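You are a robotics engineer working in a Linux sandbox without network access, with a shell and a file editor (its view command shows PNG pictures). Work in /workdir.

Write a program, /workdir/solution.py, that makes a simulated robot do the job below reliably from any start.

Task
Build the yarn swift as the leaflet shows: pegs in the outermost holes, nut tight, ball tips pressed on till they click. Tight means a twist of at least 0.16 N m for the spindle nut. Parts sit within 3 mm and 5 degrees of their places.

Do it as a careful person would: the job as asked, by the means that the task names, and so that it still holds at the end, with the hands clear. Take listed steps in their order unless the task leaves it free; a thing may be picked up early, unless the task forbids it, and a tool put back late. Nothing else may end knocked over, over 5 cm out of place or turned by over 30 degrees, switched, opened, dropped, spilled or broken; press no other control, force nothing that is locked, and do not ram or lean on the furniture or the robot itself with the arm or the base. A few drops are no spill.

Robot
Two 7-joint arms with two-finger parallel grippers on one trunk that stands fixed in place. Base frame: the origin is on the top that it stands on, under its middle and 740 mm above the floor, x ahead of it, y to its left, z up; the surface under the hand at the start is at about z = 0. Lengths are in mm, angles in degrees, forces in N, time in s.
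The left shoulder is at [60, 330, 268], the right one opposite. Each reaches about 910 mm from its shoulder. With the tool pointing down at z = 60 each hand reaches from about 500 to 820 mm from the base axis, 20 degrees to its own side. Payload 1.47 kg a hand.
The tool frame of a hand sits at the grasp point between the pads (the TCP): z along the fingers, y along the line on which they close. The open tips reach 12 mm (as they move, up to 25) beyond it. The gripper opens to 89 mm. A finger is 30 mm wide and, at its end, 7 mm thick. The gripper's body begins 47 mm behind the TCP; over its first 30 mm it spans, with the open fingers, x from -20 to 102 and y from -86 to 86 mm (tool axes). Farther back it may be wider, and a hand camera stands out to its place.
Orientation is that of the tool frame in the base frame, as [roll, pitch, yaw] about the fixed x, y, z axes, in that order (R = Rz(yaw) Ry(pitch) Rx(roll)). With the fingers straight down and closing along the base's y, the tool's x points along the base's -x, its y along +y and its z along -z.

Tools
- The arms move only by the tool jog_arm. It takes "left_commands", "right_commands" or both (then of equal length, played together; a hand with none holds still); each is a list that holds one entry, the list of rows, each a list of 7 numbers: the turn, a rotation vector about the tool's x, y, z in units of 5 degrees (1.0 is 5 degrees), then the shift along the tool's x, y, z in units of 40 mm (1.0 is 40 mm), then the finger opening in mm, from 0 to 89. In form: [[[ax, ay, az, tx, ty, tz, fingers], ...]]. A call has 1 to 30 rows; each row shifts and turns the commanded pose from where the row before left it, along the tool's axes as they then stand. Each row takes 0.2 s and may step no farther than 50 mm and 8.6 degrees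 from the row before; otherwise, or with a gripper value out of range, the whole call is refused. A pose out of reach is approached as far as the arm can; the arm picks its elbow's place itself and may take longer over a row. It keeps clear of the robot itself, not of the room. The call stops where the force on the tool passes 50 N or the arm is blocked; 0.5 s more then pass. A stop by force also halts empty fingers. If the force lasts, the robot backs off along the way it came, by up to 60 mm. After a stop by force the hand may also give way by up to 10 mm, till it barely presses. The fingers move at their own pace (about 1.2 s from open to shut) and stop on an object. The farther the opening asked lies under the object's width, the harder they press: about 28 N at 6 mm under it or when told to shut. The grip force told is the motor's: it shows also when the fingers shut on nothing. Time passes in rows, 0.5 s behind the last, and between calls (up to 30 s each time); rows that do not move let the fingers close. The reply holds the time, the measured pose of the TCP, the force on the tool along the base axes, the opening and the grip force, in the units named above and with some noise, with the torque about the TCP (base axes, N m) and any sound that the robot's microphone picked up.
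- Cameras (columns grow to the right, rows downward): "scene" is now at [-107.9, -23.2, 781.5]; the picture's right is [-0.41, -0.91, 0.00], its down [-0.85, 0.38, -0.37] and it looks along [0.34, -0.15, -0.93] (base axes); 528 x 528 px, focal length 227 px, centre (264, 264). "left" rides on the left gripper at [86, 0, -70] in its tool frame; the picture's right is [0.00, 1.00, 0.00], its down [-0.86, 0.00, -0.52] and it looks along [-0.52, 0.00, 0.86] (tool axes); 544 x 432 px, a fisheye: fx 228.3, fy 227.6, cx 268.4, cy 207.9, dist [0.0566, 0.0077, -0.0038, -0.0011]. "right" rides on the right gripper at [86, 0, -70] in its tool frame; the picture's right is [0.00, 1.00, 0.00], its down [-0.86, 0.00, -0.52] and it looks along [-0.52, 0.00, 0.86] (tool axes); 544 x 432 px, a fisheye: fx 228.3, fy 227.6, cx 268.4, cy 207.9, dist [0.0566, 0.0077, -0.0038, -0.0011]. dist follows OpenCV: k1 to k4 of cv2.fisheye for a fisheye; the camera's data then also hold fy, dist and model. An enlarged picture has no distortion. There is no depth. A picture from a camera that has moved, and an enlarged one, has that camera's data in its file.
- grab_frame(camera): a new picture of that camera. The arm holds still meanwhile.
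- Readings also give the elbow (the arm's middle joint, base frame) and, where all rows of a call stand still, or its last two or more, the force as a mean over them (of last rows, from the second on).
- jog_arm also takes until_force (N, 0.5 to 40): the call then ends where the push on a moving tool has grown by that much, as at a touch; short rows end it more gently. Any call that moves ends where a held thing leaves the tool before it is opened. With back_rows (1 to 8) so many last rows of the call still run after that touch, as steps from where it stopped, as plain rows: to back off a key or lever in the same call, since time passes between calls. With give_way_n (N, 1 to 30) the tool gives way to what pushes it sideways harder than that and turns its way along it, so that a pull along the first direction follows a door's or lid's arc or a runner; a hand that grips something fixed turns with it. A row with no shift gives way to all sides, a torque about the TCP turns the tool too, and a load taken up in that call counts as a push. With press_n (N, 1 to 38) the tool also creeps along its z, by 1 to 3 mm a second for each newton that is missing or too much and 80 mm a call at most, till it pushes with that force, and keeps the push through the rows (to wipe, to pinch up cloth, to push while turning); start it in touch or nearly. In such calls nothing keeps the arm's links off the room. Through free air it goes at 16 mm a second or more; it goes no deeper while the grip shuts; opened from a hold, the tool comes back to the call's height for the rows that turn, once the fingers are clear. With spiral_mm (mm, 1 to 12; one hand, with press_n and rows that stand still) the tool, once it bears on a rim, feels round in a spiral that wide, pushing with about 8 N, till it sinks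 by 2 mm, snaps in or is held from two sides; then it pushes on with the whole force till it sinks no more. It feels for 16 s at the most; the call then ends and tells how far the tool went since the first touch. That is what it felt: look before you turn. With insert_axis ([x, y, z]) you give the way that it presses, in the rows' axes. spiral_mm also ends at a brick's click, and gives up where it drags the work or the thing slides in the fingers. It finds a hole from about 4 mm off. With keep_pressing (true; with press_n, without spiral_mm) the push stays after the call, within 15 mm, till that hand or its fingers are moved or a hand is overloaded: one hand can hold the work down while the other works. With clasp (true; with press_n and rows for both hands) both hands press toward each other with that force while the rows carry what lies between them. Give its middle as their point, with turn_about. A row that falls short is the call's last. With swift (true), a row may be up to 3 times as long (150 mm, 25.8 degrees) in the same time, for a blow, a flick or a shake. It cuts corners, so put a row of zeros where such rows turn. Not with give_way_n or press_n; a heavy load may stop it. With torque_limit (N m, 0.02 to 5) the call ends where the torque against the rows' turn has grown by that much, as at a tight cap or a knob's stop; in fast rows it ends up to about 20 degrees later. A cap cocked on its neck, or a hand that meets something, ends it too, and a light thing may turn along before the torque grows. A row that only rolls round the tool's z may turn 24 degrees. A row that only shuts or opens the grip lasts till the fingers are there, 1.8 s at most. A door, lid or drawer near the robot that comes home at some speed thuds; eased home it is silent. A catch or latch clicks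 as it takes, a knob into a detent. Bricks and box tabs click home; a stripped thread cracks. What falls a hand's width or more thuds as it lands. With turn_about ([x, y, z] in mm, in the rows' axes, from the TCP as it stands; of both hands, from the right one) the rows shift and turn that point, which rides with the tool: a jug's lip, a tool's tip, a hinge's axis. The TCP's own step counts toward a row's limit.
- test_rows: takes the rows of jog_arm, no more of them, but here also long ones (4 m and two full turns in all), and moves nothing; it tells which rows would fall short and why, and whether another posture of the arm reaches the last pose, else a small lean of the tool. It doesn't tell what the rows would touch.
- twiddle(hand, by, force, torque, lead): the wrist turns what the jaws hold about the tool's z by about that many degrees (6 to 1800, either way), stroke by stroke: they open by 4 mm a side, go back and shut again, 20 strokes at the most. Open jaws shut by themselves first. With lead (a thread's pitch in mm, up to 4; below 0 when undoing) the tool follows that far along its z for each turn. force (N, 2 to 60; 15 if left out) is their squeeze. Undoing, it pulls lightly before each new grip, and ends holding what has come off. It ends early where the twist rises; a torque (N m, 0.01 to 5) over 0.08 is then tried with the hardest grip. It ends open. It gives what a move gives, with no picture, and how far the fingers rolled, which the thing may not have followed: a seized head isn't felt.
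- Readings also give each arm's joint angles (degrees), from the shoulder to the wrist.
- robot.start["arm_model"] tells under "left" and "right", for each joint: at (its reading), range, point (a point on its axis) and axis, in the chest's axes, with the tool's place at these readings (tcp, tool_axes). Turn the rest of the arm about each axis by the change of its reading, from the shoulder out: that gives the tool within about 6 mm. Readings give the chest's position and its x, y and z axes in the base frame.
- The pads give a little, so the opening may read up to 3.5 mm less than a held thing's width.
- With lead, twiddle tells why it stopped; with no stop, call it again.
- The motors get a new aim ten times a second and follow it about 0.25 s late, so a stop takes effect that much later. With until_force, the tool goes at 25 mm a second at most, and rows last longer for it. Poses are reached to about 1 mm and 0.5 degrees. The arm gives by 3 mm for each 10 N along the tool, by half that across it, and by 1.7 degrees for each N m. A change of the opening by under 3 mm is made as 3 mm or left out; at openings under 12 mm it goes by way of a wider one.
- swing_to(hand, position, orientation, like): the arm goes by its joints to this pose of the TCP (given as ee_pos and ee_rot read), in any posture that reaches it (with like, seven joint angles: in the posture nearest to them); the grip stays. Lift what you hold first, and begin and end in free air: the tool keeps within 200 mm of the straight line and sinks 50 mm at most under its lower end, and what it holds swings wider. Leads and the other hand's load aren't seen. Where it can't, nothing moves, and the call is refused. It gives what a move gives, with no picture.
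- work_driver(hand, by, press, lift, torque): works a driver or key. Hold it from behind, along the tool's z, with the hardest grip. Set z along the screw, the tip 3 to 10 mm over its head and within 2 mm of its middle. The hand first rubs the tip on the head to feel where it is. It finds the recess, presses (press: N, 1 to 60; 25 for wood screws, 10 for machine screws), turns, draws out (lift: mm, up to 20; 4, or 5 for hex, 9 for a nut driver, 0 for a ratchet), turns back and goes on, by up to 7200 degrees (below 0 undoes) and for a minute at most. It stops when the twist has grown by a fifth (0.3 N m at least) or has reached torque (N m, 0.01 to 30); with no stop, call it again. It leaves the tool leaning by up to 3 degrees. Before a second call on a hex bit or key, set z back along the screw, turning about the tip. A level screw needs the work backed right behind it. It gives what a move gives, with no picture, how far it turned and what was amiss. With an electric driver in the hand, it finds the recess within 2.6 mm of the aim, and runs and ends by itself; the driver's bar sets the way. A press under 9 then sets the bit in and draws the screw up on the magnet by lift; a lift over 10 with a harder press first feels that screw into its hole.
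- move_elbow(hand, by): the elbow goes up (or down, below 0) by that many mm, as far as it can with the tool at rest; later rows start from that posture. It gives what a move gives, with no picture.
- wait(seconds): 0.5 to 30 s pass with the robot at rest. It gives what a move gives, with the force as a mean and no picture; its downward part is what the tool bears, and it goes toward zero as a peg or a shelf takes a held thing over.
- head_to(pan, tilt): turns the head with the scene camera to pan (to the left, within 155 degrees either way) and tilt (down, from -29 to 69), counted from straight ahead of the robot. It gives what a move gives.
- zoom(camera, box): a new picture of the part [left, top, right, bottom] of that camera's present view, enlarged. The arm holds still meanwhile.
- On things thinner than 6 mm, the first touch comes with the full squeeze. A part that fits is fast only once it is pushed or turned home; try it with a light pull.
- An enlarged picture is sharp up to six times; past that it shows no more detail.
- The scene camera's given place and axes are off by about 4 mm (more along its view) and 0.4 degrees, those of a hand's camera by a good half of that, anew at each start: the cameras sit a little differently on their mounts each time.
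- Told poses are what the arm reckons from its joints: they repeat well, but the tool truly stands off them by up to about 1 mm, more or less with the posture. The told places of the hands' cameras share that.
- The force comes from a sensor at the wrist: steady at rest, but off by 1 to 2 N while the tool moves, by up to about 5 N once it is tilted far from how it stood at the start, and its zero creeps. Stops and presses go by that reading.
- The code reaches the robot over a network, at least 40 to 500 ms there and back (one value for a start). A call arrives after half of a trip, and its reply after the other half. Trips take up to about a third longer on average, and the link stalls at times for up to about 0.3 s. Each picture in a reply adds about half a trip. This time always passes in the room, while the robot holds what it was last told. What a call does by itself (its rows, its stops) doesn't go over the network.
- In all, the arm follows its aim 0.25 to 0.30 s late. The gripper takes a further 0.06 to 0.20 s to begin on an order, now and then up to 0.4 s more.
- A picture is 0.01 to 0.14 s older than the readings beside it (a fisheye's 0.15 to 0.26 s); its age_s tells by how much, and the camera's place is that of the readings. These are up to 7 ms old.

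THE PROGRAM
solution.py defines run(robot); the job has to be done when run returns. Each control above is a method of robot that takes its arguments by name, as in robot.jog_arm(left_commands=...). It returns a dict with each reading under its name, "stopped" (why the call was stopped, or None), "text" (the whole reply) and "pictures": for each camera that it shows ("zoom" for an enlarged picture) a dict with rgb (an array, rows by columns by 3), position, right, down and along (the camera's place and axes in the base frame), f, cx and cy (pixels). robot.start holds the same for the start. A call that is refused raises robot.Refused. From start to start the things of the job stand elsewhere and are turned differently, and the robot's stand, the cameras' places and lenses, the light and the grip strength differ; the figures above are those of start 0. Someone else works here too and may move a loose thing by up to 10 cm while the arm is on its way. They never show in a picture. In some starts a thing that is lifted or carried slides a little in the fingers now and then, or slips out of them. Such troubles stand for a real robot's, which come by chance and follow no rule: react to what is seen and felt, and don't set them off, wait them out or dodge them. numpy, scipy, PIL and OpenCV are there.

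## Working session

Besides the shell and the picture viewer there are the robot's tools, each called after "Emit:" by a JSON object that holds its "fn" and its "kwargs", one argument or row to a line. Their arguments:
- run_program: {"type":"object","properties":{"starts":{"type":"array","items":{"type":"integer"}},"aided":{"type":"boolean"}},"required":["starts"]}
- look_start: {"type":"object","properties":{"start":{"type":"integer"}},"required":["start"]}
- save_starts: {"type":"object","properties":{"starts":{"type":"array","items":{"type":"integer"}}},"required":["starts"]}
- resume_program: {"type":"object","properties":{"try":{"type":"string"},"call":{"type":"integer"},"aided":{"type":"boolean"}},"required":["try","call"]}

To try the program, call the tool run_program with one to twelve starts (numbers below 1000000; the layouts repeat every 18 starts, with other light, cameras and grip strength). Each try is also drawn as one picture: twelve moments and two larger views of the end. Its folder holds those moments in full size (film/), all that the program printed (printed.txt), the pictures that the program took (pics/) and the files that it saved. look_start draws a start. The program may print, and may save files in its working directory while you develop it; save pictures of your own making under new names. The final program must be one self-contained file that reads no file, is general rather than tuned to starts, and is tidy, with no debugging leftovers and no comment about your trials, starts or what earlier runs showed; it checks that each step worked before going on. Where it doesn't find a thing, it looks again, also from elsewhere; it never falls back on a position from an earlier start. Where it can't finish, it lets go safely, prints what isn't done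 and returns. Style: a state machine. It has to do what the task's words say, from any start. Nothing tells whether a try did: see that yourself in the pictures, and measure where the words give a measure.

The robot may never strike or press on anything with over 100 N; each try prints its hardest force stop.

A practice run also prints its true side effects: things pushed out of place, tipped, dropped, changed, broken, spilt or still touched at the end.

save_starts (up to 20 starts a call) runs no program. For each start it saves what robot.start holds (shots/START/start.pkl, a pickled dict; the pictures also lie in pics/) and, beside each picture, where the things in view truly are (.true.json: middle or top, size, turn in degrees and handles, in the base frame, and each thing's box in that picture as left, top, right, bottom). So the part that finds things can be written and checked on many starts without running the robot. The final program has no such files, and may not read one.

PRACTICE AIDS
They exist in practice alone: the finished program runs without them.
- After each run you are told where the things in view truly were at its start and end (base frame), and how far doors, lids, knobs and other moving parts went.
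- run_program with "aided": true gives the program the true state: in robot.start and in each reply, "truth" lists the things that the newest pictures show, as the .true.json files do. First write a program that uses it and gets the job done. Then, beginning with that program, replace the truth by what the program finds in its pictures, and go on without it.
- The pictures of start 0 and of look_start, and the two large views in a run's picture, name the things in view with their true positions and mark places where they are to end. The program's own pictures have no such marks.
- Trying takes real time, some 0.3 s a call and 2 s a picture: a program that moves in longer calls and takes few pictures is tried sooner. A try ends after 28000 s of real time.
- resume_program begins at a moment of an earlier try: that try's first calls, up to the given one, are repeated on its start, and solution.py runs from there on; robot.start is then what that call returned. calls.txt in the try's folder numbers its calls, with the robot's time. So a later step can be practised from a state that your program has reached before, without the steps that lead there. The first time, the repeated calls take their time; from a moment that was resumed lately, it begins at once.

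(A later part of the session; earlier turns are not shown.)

View /workdir/tmp/a.png

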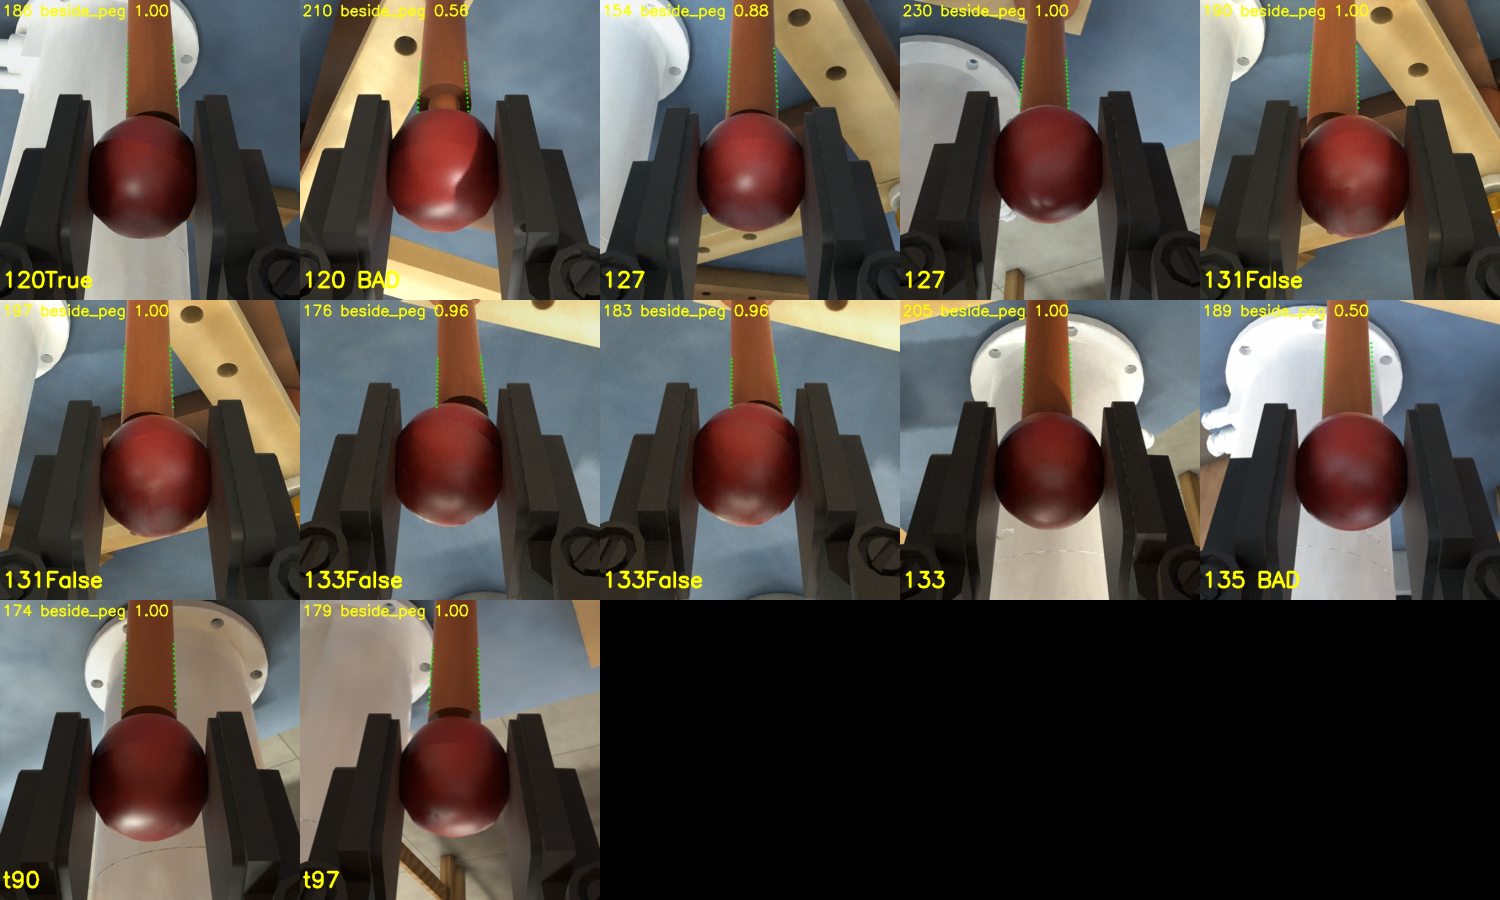

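```bash
cd /workdir && wc -l src/*.py && cat src/60_job.py | sed -n 1,420p
```

```text
   116 src/00_head.py
   181 src/10_parts.py
   325 src/20_vision.py
   294 src/30_arms.py
   232 src/40_room.py
   305 src/50_plan.py
   727 src/60_job.py
  2180 total


# ---------------------------------------------------------------- the job

TABLE_LENGTH = 1400.
SURVEY_BOX, SURVEY_LEVEL = [130, 0, 410, 245], 430.
# Sets of places to look down from: x, and the distances from the table's right edge.
VIEWS = ((310, (260, 710, 1160)), (250, (200, 530, 870, 1200)), (380, (330, 620, 910, 1200)))
ARM_END = [Block(-60, 20, 33.6, -18, 0), Bore(0, 0, 5.05)]
PEG_END = [Drum(80, 7, PEG_SHOULDER, 7, 'top'), *STUD]
PEG_FOOT, UNDER_BALL = [COLLAR, Drum(6, 6.85, 30, 6.85, 'none')], [Drum(-36, 6.85, -10, 6.85, 'none')]
NUT_PITCH, NUT_TWIST = 1.25, .23
# Where to try a part that catches on an edge: along the fingers and across them.
SIDESTEPS = ((0, 0), (1.3, 0), (-1.3, 0), (0, 1.3), (0, -1.3), (2.4, 0), (-2.4, 0))
# How far a part is moved to and fro each time that it catches on the spindle.
WRIGGLES = (1.3, 2, 1.3, 2, 2.6, 2.6)
# The forces that press a part home, each with the lean that rolls it if it stays stuck.
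PRESSES = ((18, 5), (22, 9), (27, 11), (34, 11))
# For each step: how many troubles, choices of a move, turns of the cross and rightings of a peg are borne.
TROUBLES, CHOICES, SQUARINGS, RIGHTINGS = 12, 18, 4, 3


def sidestep(pose, count):
    along, across = SIDESTEPS[count % len(SIDESTEPS)]
    return shifted(pose, along * np.cross(UP, pose[:3, 1]) + across * pose[:3, 1])


class Job:
    """The state machine. Each state is a method that returns the next one."""

    def __init__(self, robot):
        readings = {key: value for key, value in robot.start.items() if key != 'pictures'}
        self.hands = [Hand(robot, name, readings) for name in ('left', 'right')]
        self.room = Room(self.hands, table_sides([Picture(robot.start['pictures']['scene'])]))
        self.built, self.parked = [], set()
        self.worker = self.site = self.part = self.move = self.target = None
        self.hand, self.free_level, self.way_up = self.hands[0], 0., UP
        self.aside = self.offered = self.home = False
        self.surveys = self.troubles = self.choices = self.catches = self.squarings = self.rightings = 0

    @property
    def step(self):
        return STEPS[len(self.built)]

    @property
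    def stand(self):
        return self.built[:LOWER_ARM]

    @property
    def cross(self):
        """The arms with all that they carry."""
        return self.built[LOWER_ARM:]

    @property
    def complete(self):
        return len(self.built) == len(STEPS)

    @property
    def place(self):
        """Where the present step's part belongs."""
        return self.site if self.step.on is None else self.built[self.step.on].pose @ self.step.place

    @property
    def next_plan(self):
        """The state that plans anew; the base's site is open till the base stands on it."""
        return self.plan_site if not self.built else self.measure_swift if self.troubles else self.choose

    # -- moving

    def park(self, hand):
        if hand.name in self.parked:
            return
        foot = hand.chain.shoulder * [1, 1, 0]
        for azimuth in np.sign(foot[1]) * np.array([60, 30, 0]):
            pose = downward(foot + flat(azimuth) * 250 + UP * 560, azimuth)
            if self.room.clearance(hand, hand.chain.inverse(pose)[0], self.room.walls(), gripper_balls(89))[0] > 25:
                break
        self.room.travel(hand, pose)
        self.parked.add(hand.name)

    def park_others(self, hand):
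        for other in self.hands:
            if other is not hand:
                self.park(other)

    def send(self, hand, pose):
        """Brings a hand to a pose in free air, with the other one out of the way."""
        self.park_others(hand)
        self.parked.discard(hand.name)
        self.hand, self.free_level, self.way_up = hand, 0., UP
        self.room.travel(hand, pose)
        self.free_level = pose[2, 3]

    def aim_at(self, target):
        self.move = self.move._replace(put=target @ inv(self.target) @ self.move.put)
        self.target = target

    def seat_pose(self):
        """The tool's pose with the held part in its place."""
        return self.move.put @ inv(self.move.hold) @ inv(self.hand.load_pose)

    def close_on_part(self):
        self.hand.set_fingers(0)
        if abs(self.hand.width + 1.5 - self.move.width) > 3.5:
            raise Trouble(f'the fingers did not close on the {self.part.name}')

    def let_go(self):
        """Opens the fingers and rises to where the camera sees the part."""
        hand, part = self.hand, self.part
        if hand.load:
            level = upright(place_of(self.target), yaw_of(hand.pose @ hand.load_pose))
            part.pose = self.target if tilt_of(self.target) > 45 else level
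        hand.set_fingers(self.move.width + 12)
        hand.load = None
        level = self.free_level if self.aside else max(self.target[2, 3] + part.kind.top, SPINDLE_TOP) + 50
        hand.move(raised(hand.aim, level - hand.pose[2, 3]), 15)

    def come_down(self):
        """Feels the way down to just over the pose at which the part is taken."""
        self.hand.move(self.move.hover)
        self.hand.move(raised(self.move.pick, LIFT), 5, until_force=8)

    def rise(self):
        """Takes the hand back up to the free air, the way it came down."""
        hand = self.hand
        for way, most in ((UP, LIFT), (self.way_up / self.way_up[2], None)):
            hand.glide(shifted(hand.aim, way * np.clip(self.free_level - hand.pose[2, 3], 0, most)), 6)

    def touch_down(self, goal, step=1., force=3.):
        """Lowers the hand to a little under a goal. Tells whether it touched on the way."""
        hand = self.hand
        stopped = hand.glide(raised(hand.aim, goal[2, 3] - 4 - hand.pose[2, 3]), step, until_force=force)
        self.feel_load()
        return bool(stopped)

    def feel_load(self):
        if self.hand.load and not self.hand.holding:
            raise Trouble(f'the {self.part.name} has left the fingers')

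    def slide_down(self, goal, slack, wriggles):
        """Lowers the held part along the spindle, wriggling it where it catches. Tells whether it came near goal."""
        hand = self.hand
        for reach in (0, *wriggles):
            if reach:
                low = raised(hand.aim, -2.5)
                hand.jog([*shifted(low, reach * flat(np.repeat(np.arange(8) * 135., 2))), low])
            if hand.pose[2, 3] < goal[2, 3] + 12 or not self.touch_down(raised(goal, 9), 2.5, 6):
                self.touch_down(goal, 1.2, 4)
            if hand.pose[2, 3] < goal[2, 3] + slack:
                return True
        return False

    def enter(self, height):
        """Leads the held part over the spindle's end, which it meets at a height over its seat."""
        rim, self.offered = raised(self.seat_pose(), height), True
        for count in range(len(SIDESTEPS)):
            self.hand.home_in(raised(sidestep(rim, count), 4))
            if self.slide_down(raised(rim, -6), 2, WRIGGLES[:2]):
                return
            self.hand.move(raised(self.hand.aim, 10))
        raise Trouble(f'the {self.part.name} did not go over the spindle')

    def start_push(self, seat, rim, free):
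        """Leads the hand from over the rim to the height at which the fit gets tight, and takes up the cross's play."""
        self.hand.home_in(raised(seat, rim + 3))
        self.hand.move(raised(self.hand.aim, free - rim - 3), 1)
        return Push(self.hand, place_of(self.built[LOWER_ARM].pose), seat, free)

    def start_press(self, free):
        """Starts a push with the shut fingertips on top of the present part."""
        hand, part = self.hand, self.part
        self.let_go()
        hand.set_fingers(0)
        turns, leans = lattice((0, 30, -30), (6, 0, -6)).T
        tips = downward(place_of(part.pose) + UP * part.kind.top, yaw_of(hand.pose) + turns, leans)
        seats = tips @ frame(-UP * SHUT_TIP)
        stops = stops_for(self.room, part.name, seats, part.pose)
        scores = ease(self.room, hand, stops, self.room.obstacles(hand, without=self.built + [part]), 0)[0]
        return self.start_push(seats[np.argmax(scores - abs(turns) / 9 - abs(leans))], 10, free)

    def bears_pull(self):
        """Lifts the held part a little beyond the cross's play. If it hangs on to the swift, it is lowered again."""
        hand, rest, low = self.hand, self.hand.thrust, self.hand.aim
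        hand.move(raised(low, 24), 2)
        stuck = hand.thrust < rest - 1.6
        if stuck:
            hand.move(low, 2)
        return stuck

    # -- measuring

    def look_down(self, x, y):
        """A wide picture of the table from high over a place."""
        self.send(min(self.hands, key=lambda h: abs(h.chain.shoulder[1] - y)), downward((x, y, SURVEY_LEVEL), 0))
        if self.worker is None:
            self.hand.check_camera()
        return self.hand.zoom(SURVEY_BOX)

    def measure(self, part):
        """Measures a part that lies under the hand. One that went missing may have fallen over."""
        kind, strayed = part.kind, bool(part.misses) and part.name in RESTS
        middle = carry(part.pose, UP * (50 if part.name == 'base' else kind.top / 2))
        radius = 70 if kind.length else max(kind.width, kind.top * .8) / 2 + 20
        picture = self.hand.look(middle, radius * (1.4 if strayed else 1))
        if strayed:
            found = fit_rest(picture, part)
            if found.support > SEEN:
                part.pose = found.pose
            elif part.fallen:
                raise Trouble(f'the {part.name} is not where it was seen')
        if not part.fallen:
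            self.measure_upright(part, picture)

    def measure_upright(self, part, picture):
        """Measures a part that rests as it should. A bar may turn out to be its twin."""
        kind, name = part.kind, part.name

        def fitted(as_name):
            return fit([picture], KINDS[as_name].solids, part.pose,
                       (8, 8, 3, 0, 0, 3) if kind.length else (8, 8, 0, 0, 0, 0), (15, 15, 0))

        if kind.length:
            notched, plain = TWINS[kind.patch]
            sign = SPINDLE if notched == 'base' else [Notch(kind.width / 2 + 1.8, kind.width, kind.top)]
            name = notched if shows(picture, sign, fitted(notched).pose) > FAINT else plain
        found = fitted(name)
        centre = SPINDLE if name == 'base' else KINDS[name].solids[-1:]
        if found.support < SEEN or kind.length and shows(picture, centre, found.pose) < SEEN:
            raise Trouble(f'the {part.name} is not where it was seen')
        if name != part.name:
            twin, = self.room.named(name)
            if twin.fitted:
                raise Trouble(f'the {part.name} is not recognised')
            twin.name, part.name = part.name, name
        shift = place_of(found.pose - part.pose) * [1, 1, 0]
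        if name == 'peg':
            rack, = self.room.named('rack')
            rack.pose = shifted(rack.pose, shift)
            self.room.fill_rack()
        else:
            part.pose = frame(place_of(part.pose) + shift, found.pose[:3, :3])

    def measure_load(self, carried):
        """Measures where the fingers have taken their part or, once it was carried, how far it has slid in them."""
        hand = self.hand
        part, pose = hand.load, hand.pose @ hand.load_pose
        kind, long = part.kind, part.kind.length > 0 or part.name == 'peg'
        reach = 45 if kind.length else max(kind.width, kind.top * .7) / 2 + 22
        pictures = [hand.look(carry(pose, UP * kind.top * .6), reach)]
        if kind.length:
            pictures.append(hand.look(carry(pose, (kind.length / 4 + 40, 0, kind.top)), 60))
        if carried:
            pads = frame(carry(inv(hand.load_pose), UP * 15))
            found = fit(pictures, kind.solids, pose, (0, .4, 3, 0, 2 * long, 0), (0, 0, 9), pads)
        else:
            found = fit(pictures, kind.solids, pose, (3, .4, 0, 0, 0, 0), (5, 0, 0))
        if kind.length:
            found = fit(pictures[:1], kind.solids[-1:], found.pose, (2, 1, 0, 0, 0, 0), (2, 0, 0))
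        if found.support < (SEEN if carried else FAINT):
            raise Trouble(f'the {part.name} is not in the fingers as it was taken')
        hand.load_pose = inv(hand.pose) @ found.pose

    def beside_peg(self):
        """Whether the held ball stands beside the line of its peg."""
        pose = upright(place_of(self.hand.pose @ self.hand.load_pose), yaw_of(self.hand.pose))
        found = fit([self.hand.look(place_of(pose), 36)], UNDER_BALL, pose, (0, 5, 0, 2, 0, 0), (0, 10, 0))
        return found.support > CLEAR and norm(place_of(found.pose - pose)) > 1.8

    def locate(self, what, solids, pose, height):
        """Measures how far something that lies under the hand is from the pose it should have."""
        pictures = [self.hand.look(place_of(pose) + UP * height, 26)]
        spread = (5, 5, 0, 0, 0, 2 * (solids is ARM_END))
        found = best_fit(fit(pictures, solids, pose, spread, (reach, reach, 0)) for reach in (4, 9, 15))
        if solids is ARM_END and found.support > SEEN:
            found = fit(pictures, solids[1:], found.pose, (5, 5, 0, 0, 0, 0), (3, 3, 0))
        if found.support < CLEAR:
            raise Trouble(f'the {what} is not where it was')
        return place_of(found.pose - pose)

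    def measure_spindle(self):
        self.shift_swift(self.locate('spindle', SPINDLE, self.built[0].pose, SPINDLE_TOP - 4))

    def seek_spindle(self):
        """Seeks the spindle all round its place, as the swift may have been pushed aside."""
        pose, near = self.built[0].pose, range(-100, 101, 20)
        pictures = [self.hand.look(place_of(pose) + UP * SPINDLE_TOP, 130)]
        found = best_fit(fit(pictures, SPINDLE, guess, (5, 5, 0, 0, 0, 0), (11, 11, 0))
                         for guess in shifted(pose, lattice(near, near, [0])))
        if found.support > CLEAR:
            self.shift_swift(place_of(found.pose - pose))

    def measure_seat(self):
        """Measures the spindle, hole or stud that the present part goes onto."""
        if self.step.name not in PUSH_FITS:
            self.measure_spindle()
            return self.aim_at(self.place)
        place, hub = self.place, place_of(self.built[LOWER_ARM].pose)
        shift = (self.locate('hole', ARM_END, place, 0) if self.step.name == 'peg' else
                 self.locate('stud', PEG_END, self.built[self.step.on].pose, PEG_TOP - 5))
        self.turn_parts(self.cross, wrap(heading_of(place_of(place) + shift - hub) - heading_of(place_of(place) - hub)))
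        return self.aim_at(shifted(place, shift))

    def shift_swift(self, by):
        for part in self.built:
            part.pose = shifted(part.pose, by)

    def spin(self, by):
        """A turn about the spindle."""
        hub = place_of(self.built[0].pose)
        return upright(hub, by) @ frame(-hub)

    def can_turn(self, by):
        """Whether the cross would stand clear of the robot and the leaflet after a turn."""
        balls = np.vstack([placed(self.spin(by) @ part.pose, part_balls(part.name)) for part in self.cross])
        return gaps(MAST + self.room.columns() + self.room.shapes(self.room.named('leaflet')), balls) > 3

    def turn_parts(self, parts, by):
        for part in parts:
            part.pose = self.spin(by) @ part.pose

    # -- states

    def survey(self):
        """Looks down on the whole table."""
        right, (x, ys) = self.room.table_sides[0], VIEWS[self.surveys % len(VIEWS)]
        self.surveys += 1
        pictures = [self.look_down(x, right + y) for y in ys]
        right = min(right, table_sides(pictures)[0])
        self.room.table_sides = right, right + TABLE_LENGTH
        self.room.take_stock(pictures)
        for peg in self.room.named('peg'):
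            if peg.pose is None:
                peg.misses.clear()
        self.room.fill_rack()
        if self.room.missing():
            raise Trouble(f'the {self.room.missing()[0].name} was not found')
        if self.worker is None:
            leaflet, = self.room.named('leaflet')
            near, far = sorted(self.room.named('base', 'foot'), key=lambda p: norm(place_of(p.pose - leaflet.pose)))
            near.name, far.name = 'base', 'foot'
        return self.next_plan

    def search(self):
        """Looks down on the place where the hand was when a part went missing."""
        right, left = self.room.table_sides
        self.room.take_stock([self.look_down(310, np.clip(self.hand.pose[1, 3], right + 200, left - 200))])
        return self.survey if self.room.missing() else self.next_plan

    def plan_site(self):
        """Picks the hand that builds, and a place for the base that leaves room for every step."""
        base, = self.room.named('base')
        first = [*base.misses, base.pose][0]
        self.worker = min(self.hands, key=lambda h: norm(h.chain.shoulder - place_of(first)))
        self.park_others(self.worker)
        most = 0
        for site in islice(rank_sites(self.room, self.worker, first), 8):
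            steps = rehearse(self.room, self.worker, site)
            if steps > most:
                self.site, most = site, steps
            if most == len(STEPS):
                break
        if not most:
            raise Trouble('there is no room to build the swift')
        return self.choose

    def choose(self):
        """Picks a part for the next step and the way to take it. If need be it is first righted or set down nearer."""
        if self.complete:
            return self.finish
        self.choices += 1
        if self.choices > CHOICES:
            return self.give_up
        room, step, target, self.part = self.room, self.step, self.place, None
        self.offered = self.home = False
        spare = [part for part in room.named(step.name) if not part.fitted]
        spare = [part for part in spare if not part.fallen] or spare
        self.park_others(self.worker)
        for room.leeway, slant in ((0., False), (12., False), (12., True)):
            move = best_of(room, moves_toward(room, self.worker, spare, target))
            self.aside = not move or needs_righting(move.part)
            if not move:
                self.park(self.worker)
                move = best_relay(room, self.worker, spare, target, slant)
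            if move:
                break
        if not move and self.troubles:
            move = best_drag(room, [part for part in spare if part not in room.racked()])
        if not move:
            self.part = spare[self.troubles % len(spare)]
            raise Trouble(f'the {step.name} cannot be brought to its place from where it seems to lie')
        self.part, self.move, self.target = move.part, move, move.put @ inv(move.hold) if self.aside else target
        return self.approach

    def approach(self):
        """Measures the part from above. If it is another or lies otherwise than thought, the plan is made anew."""
        hand, part = self.move.hand, self.part
        self.send(hand, self.move.hover)
        self.way_up = place_of(hand.aim - raised(self.move.pick, LIFT))
        hand.set_fingers(self.move.width + FINGER_PLAY)
        name, before = part.name, part.pose
        self.measure(part)
        turned = abs(tilt_of(part.pose) - tilt_of(before)) > 1 or norm(turn_between(before, part.pose)) > 8
        if turned or part.name != name:
            return self.next_plan
        self.move = self.move._replace(pick=part.pose @ inv(before) @ self.move.pick)
        return self.drag if self.move.drags else self.pick

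    def drag(self):
        """Slides a part into the open, with the shut fingertips on its top."""
        hand, move = self.hand, self.move
        hand.set_fingers(0)
        self.come_down()
        if not self.touch_down(raised(move.pick, -3)):
            raise Trouble(f'the fingertips did not meet the {self.part.name}')
        hand.move(raised(hand.aim, -2), 1)
        hand.move(shifted(hand.aim, place_of(move.put - move.pick)), 4, until_force=15)
        self.rise()
        hand.set_fingers(move.width + FINGER_PLAY)
        self.part.pose = self.target
        return self.next_plan
```

```bash
cd /workdir && cat src/60_job.py | sed -n 420,900p
```

```text
        return self.next_plan

    def pick(self):
        hand, part, pick = self.hand, self.part, self.move.pick
        self.come_down()
        hand.home_in(raised(pick, 4), .6)
        hand.move(raised(hand.aim, pick[2, 3] - hand.pose[2, 3]), 2)
        if hand.thrust > 12:
            raise Trouble(f'the fingers bear on something beside the {part.name}')
        self.close_on_part()
        miss = place_of(inv(hand.pose) @ pick) * [1, 0, 1]
        hand.take(part, frame(miss) @ inv(self.move.hold))
        if not (self.aside or part.fallen or part.name == 'base'):
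            self.measure_load(carried=False)
        hand.move(raised(hand.aim, LIFT), 3)
        hand.move(self.move.hover, 6)
        return self.bring

    def bring(self):
        part = self.part
        if not self.aside:
            self.aim_at(self.place)
        self.send(self.hand, raised(self.move.put, rise_over(part.name, self.target)))
        self.feel_load()
        if self.aside or part.name == 'base':
            return self.set_down
        self.measure_load(carried=True)
        if not part.kind.length:
            self.measure_seat()
        return self.push_in if part.name in PUSH_FITS else self.thread_on

    def set_down(self):
        seat = self.seat_pose()
        self.hand.move(raised(seat, 24))
        self.touch_down(raised(seat, 10), 4, 5)
        self.touch_down(seat)
        self.let_go()
        return self.next_plan if self.aside else self.calibrate

    def thread_on(self):
        notch = self.part.kind.top / 2 if self.part.name in ('foot', 'upper arm') else 0
        self.enter(SPINDLE_TOP - notch - self.target[2, 3])
        return self.start_nut if self.part.name == 'nut' else self.slide_home

    def slide_home(self):
        self.home = self.slide_down(self.seat_pose(), 2.5 if self.part.kind.length else 5, WRIGGLES)
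        if not self.home:
            raise Trouble(f'the {self.part.name} did not go down to its place')
        return self.check

    def start_nut(self):
        self.touch_down(raised(self.hand.aim, -6), .6, 3)
        self.hand.load, self.part.pose = None, self.target
        return self.screw_down

    def screw_down(self):
        hand = self.hand
        for _ in range(6):
            stopped = hand.call('twiddle', hand=hand.name, by=1800, force=15, torque=.07, lead=NUT_PITCH)['stopped']
            hand.aim, hand.opening = hand.pose, hand.width
            if stopped and hand.pose[2, 3] < self.move.put[2, 3] + 3:
                return self.tighten
        raise Trouble('the nut does not run down')

    def tighten(self):
        """Turns the nut by small steps till the wrist feels the twist. Bearing down keeps the base from turning."""
        hand = self.hand
        hand.move(downward(place_of(self.move.put), yaw_of(hand.pose)), 2)
        self.close_on_part()
        hand.move(raised(hand.aim, -2.7), 1)
        rest = hand.reading('ft_torque')[2]
        for _ in range(20):
            hand.jog([hand.aim @ upright((0, 0, 0), turn) for turn in (1.5, 3)])
            if hand.reading('ft_torque')[2] - rest > NUT_TWIST:
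                hand.move(raised(hand.aim, 2.7), 1.5)
                self.home = True
                return self.check
        raise Trouble('the nut does not get tight')

    def push_in(self):
        """Pushes a peg into its hole or a ball onto its stud, till it stays there without the fingers."""
        hand, seat = self.hand, self.seat_pose()
        meets, tight, stays, enough, forces, firm = PUSH_FITS[self.part.name]
        self.offered, hand.clicked = True, False
        push = self.start_push(sidestep(seat, self.catches), meets, tight)
        for force in forces:
            push.press(force, enough)
            if push.height > stays:
                push.rock(1.2)
        push.press(forces[-1] if push.height > stays else firm, enough)
        push.ease_off()
        with suppress(Trouble):
            self.measure_load(carried=True)
        amiss = hand.pose[2, 3] - self.seat_pose()[2, 3] > stays or self.part.name == 'ball' and self.beside_peg()
        if amiss and not hand.clicked and not self.bears_pull():
            self.catches += 1
            raise Trouble(f'the {self.part.name} has caught on an edge')
        return self.press_home

    def press_home(self):
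        """Presses a peg or a ball the rest of its way with the shut fingertips."""
        hand, part = self.hand, self.part
        push = self.start_press(1 if hand.clicked else 6)
        for force, lean in PRESSES:
            push.press(force, -6)
            seated = part.name == 'peg' and push.force >= force and push.height < 2.5
            if hand.clicked or seated or push.force < force:
                break
            push.roll(lean)
        push.ease_off()
        hand.move(raised(hand.aim, 30), 10)
        self.home = hand.clicked or seated
        if not self.home:
            raise Trouble(f'the {part.name} does not go home')
        return self.check

    def calibrate(self):
        """Measures the base from several sides, which also corrects the place of the hand's camera."""
        hand, base = self.hand, self.part
        hand.set_fingers(70)
        azimuth = heading_of(place_of(base.pose) - hand.chain.shoulder)
        tip, pictures = place_of(base.pose) + UP * SPINDLE_TOP, []
        for turn, back, height in ((-110, 0, 55), (0, 0, 55), (110, 0, 55), (70, 70, 45)):
            self.send(hand, downward(tip + UP * height - flat(azimuth + turn) * back, azimuth + turn))
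            pictures.append(hand.look(tip - UP * 50, 50))
        hand.mount, pose = fit_mount(pictures, base.kind.solids, base.pose)
        base.pose = upright(place_of(pose) * [1, 1, 0], yaw_of(pose))
        return self.tick_off

    def check(self):
        """Looks whether the part sits in its place, if need be from a second side."""
        hand, part = self.hand, self.part
        kind, loose = part.kind, not self.home
        self.let_go()
        if len(self.built) < NUT:
            with suppress(Trouble):
                self.measure_seat()
            part.pose = frame(place_of(self.target), part.pose[:3, :3])
        solids, height = (PEG_END, PEG_TOP - 5) if part.name == 'peg' else (kind.solids, kind.top)
        for turn in (0, -math.copysign(35, hand.joints[6])):
            if turn:
                hand.move(hand.aim @ upright((0, 0, 0), turn))
            picture = hand.look(place_of(part.pose) + UP * height, 60 if kind.length else 40)
            found = fit([picture], solids, raised(part.pose, 5 * loose),
                        (3, 3, 5 * loose, 0, 0, 3 * bool(kind.length)), (10, 10, 0))
            if found.support > (SEEN if part.name in PUSH_FITS else FAINT):
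                break
        else:
            self.offered = False
            raise Trouble(f'the {part.name} is not in its place')
        if loose and part.name in PUSH_FITS:
            part.pose = shifted(part.pose, place_of(found.pose - part.pose) * [1, 1, 0])
            return self.press_home
        if loose:
            return self.retake
        if part.name == 'nut':
            self.shift_swift(place_of(found.pose - part.pose))
        part.pose = found.pose if len(self.built) >= NUT else frame(place_of(part.pose), found.pose[:3, :3])
        return self.right_peg if part.name in PUSH_FITS else self.tick_off

    def right_peg(self):
        """Looks whether a peg's top, or its ball, stands over the collar. If not, the fingertips lead it there."""
        hand, part = self.hand, self.part
        self.rightings += 1
        if self.rightings > RIGHTINGS:
            print('a peg may still lean')
            return self.tick_off
        shift = self.locate('collar', PEG_FOOT, frame((*place_of(part.pose)[:2], ARM_LEVEL + 18)), 5)
        if norm(shift) < 2.5:
            return self.tick_off
        push = self.start_press(1)
        push.press(PRESSES[0][0], -6)
        push.lead_aside(shift)
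        push.ease_off()
        hand.move(raised(hand.aim, 30), 10)
        part.pose = shifted(part.pose, shift)
        return self.check

    def retake(self):
        """Measures how high a part sits that is loose on the spindle, and takes it again unless it is home."""
        hand, part, kind = self.hand, self.part, self.part.kind
        found = fit([hand.look(place_of(part.pose) + UP * (kind.top + 8), 50)], kind.solids, raised(part.pose, 10),
                    (.5, .5, 8, 0, 0, 3 * bool(kind.length)), (1, 1, 16))
        if found.support < FAINT:
            raise Trouble(f'the {part.name} is not seen on the spindle')
        over = max(found.pose[2, 3] - part.pose[2, 3], 0)
        self.home = over < 4 and part.name != 'nut'
        if self.home:
            return self.check
        self.send(hand, raised(self.move.put, rise_over(part.name, self.target)))
        hand.move(raised(self.move.put, over), 4, until_force=8)
        if part.name == 'nut':
            return self.screw_down
        self.close_on_part()
        hand.take(part, inv(self.move.hold))
        return self.slide_home

    def tick_off(self):
        self.part.fitted, self.offered = True, False
        self.troubles = self.choices = self.catches = self.squarings = self.rightings = 0
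        self.built.append(self.part)
        return self.measure_swift if self.part.name == 'nut' or self.complete else self.choose

    def measure_swift(self):
        """Measures where the swift stands, and how its feet and its cross are turned."""
        hand, top_bar = self.worker, [part for part in self.built if part.kind.length][-1]
        if not hand.load:
            hand.set_fingers(70)
        hub = place_of(top_bar.pose)
        azimuth = heading_of(hub - hand.chain.shoulder)
        heading = azimuth + wrap(yaw_of(top_bar.pose) - azimuth, 180)
        self.send(hand, downward((*hub[:2], 240 if hand.load else 200), heading))
        try:
            if len(self.built) <= NUT:
                self.measure_spindle()
        except Trouble:
            self.seek_spindle()
            raise
        picture = hand.look(hub + flat(heading) * 70, 200)
        self.turn_parts(self.cross or self.stand, turn_of(picture, top_bar))
        if self.complete:
            self.turn_parts(self.stand, turn_of(picture, self.stand[0]))
            self.site = self.stand[0].pose
        return self.bring if hand.load else self.square_cross if len(self.built) > NUT else self.choose

    def square_cross(self):
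        """Leads the cross, with the fingers astride an arm, to where the plan has it and at last over the feet."""
        hand, upper = self.worker, self.built[UPPER_ARM]
        askew, opening = wrap(yaw_of(self.site) - yaw_of(upper.pose), 90), upper.kind.width + FINGER_PLAY
        turn = next(filter(self.can_turn, askew * np.linspace(1, .2, 9)), 0.)
        starts = upper.pose @ upright((0, 0, 0), QUARTERS) @ downward((100, 0, 4 + tip_reach(opening)), 180)
        stops = [starts, self.spin(turn) @ starts, raised(starts, HOVER)]
        scores = ease(self.room, hand, stops, self.room.obstacles(hand, without=self.built[:NUT]), opening)[0]
        if abs(turn) < 2.5 or self.squarings >= SQUARINGS or scores.max() == -np.inf:
            if abs(askew) > 5:
                print(f'the cross stays askew by {abs(askew):.0f} degrees')
            return self.choose
        self.squarings += 1
        start, end, hover = (poses[scores.argmax()] for poses in stops)
        self.send(hand, hover)
        hand.set_fingers(opening)
        hand.move(start, 6, until_force=5)
        hand.set_fingers(upper.kind.width + 2)
        hand.move(end, 2)
        hand.set_fingers(opening)
        self.rise()
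        self.turn_parts(self.cross, turn)
        return self.measure_swift

    def recover(self):
        """Gets the hand into free air. It tries again with what it still holds, or looks for the part."""
        hand, part = self.hand, self.part
        if not hand.holding and hand.opening < 20:
            hand.load = None
            hand.set_fingers(max(hand.width, self.move.width) + FINGER_PLAY if part else 60)
        self.rise()
        if hand.holding:
            self.offered = False
            if self.troubles % (6 if part.name == 'peg' else 2) == 0 and not self.aside:
                self.move, self.aside = self.move._replace(put=self.move.pick), True
                self.target = self.move.put @ inv(self.move.hold)
            return self.measure_swift if part.name in PUSH_FITS and not self.aside else self.bring
        hand.load = None
        if self.offered:
            part.pose = self.move.put @ inv(self.move.hold)
            return self.check
        self.part = None
        if part and not part.fitted:
            if part in self.room.racked():
                self.room.named('rack')[0].lose()
            part.lose()
        if self.worker and self.room.missing():
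            return self.search
        return self.measure_swift if self.built else self.survey

    def give_up(self):
        """Sets down what the hand holds, and tells what is left."""
        hand = self.hand
        print('Not done:', ', '.join(step.name for step in STEPS[len(self.built):]) or 'squaring the cross')
        with suppress(Trouble):
            self.rise()
            if hand.holding:
                self.send(hand, self.move.hover)
                self.touch_down(self.move.pick, 3, 5)
        with suppress(Trouble):
            hand.load = None
            hand.set_fingers(hand.width + FINGER_PLAY)
            self.rise()
            self.park(hand)

    def finish(self):
        for hand in self.hands:
            self.park(hand)
        print('The yarn swift is built.')

    def run(self, state):
        while state:
            try:
                state = state()
            except Trouble as trouble:
                print(trouble)
                self.troubles += 1
                state = self.recover if self.troubles < TROUBLES else self.give_up


def run(robot):
    job = Job(robot)
    job.run(job.survey)
```

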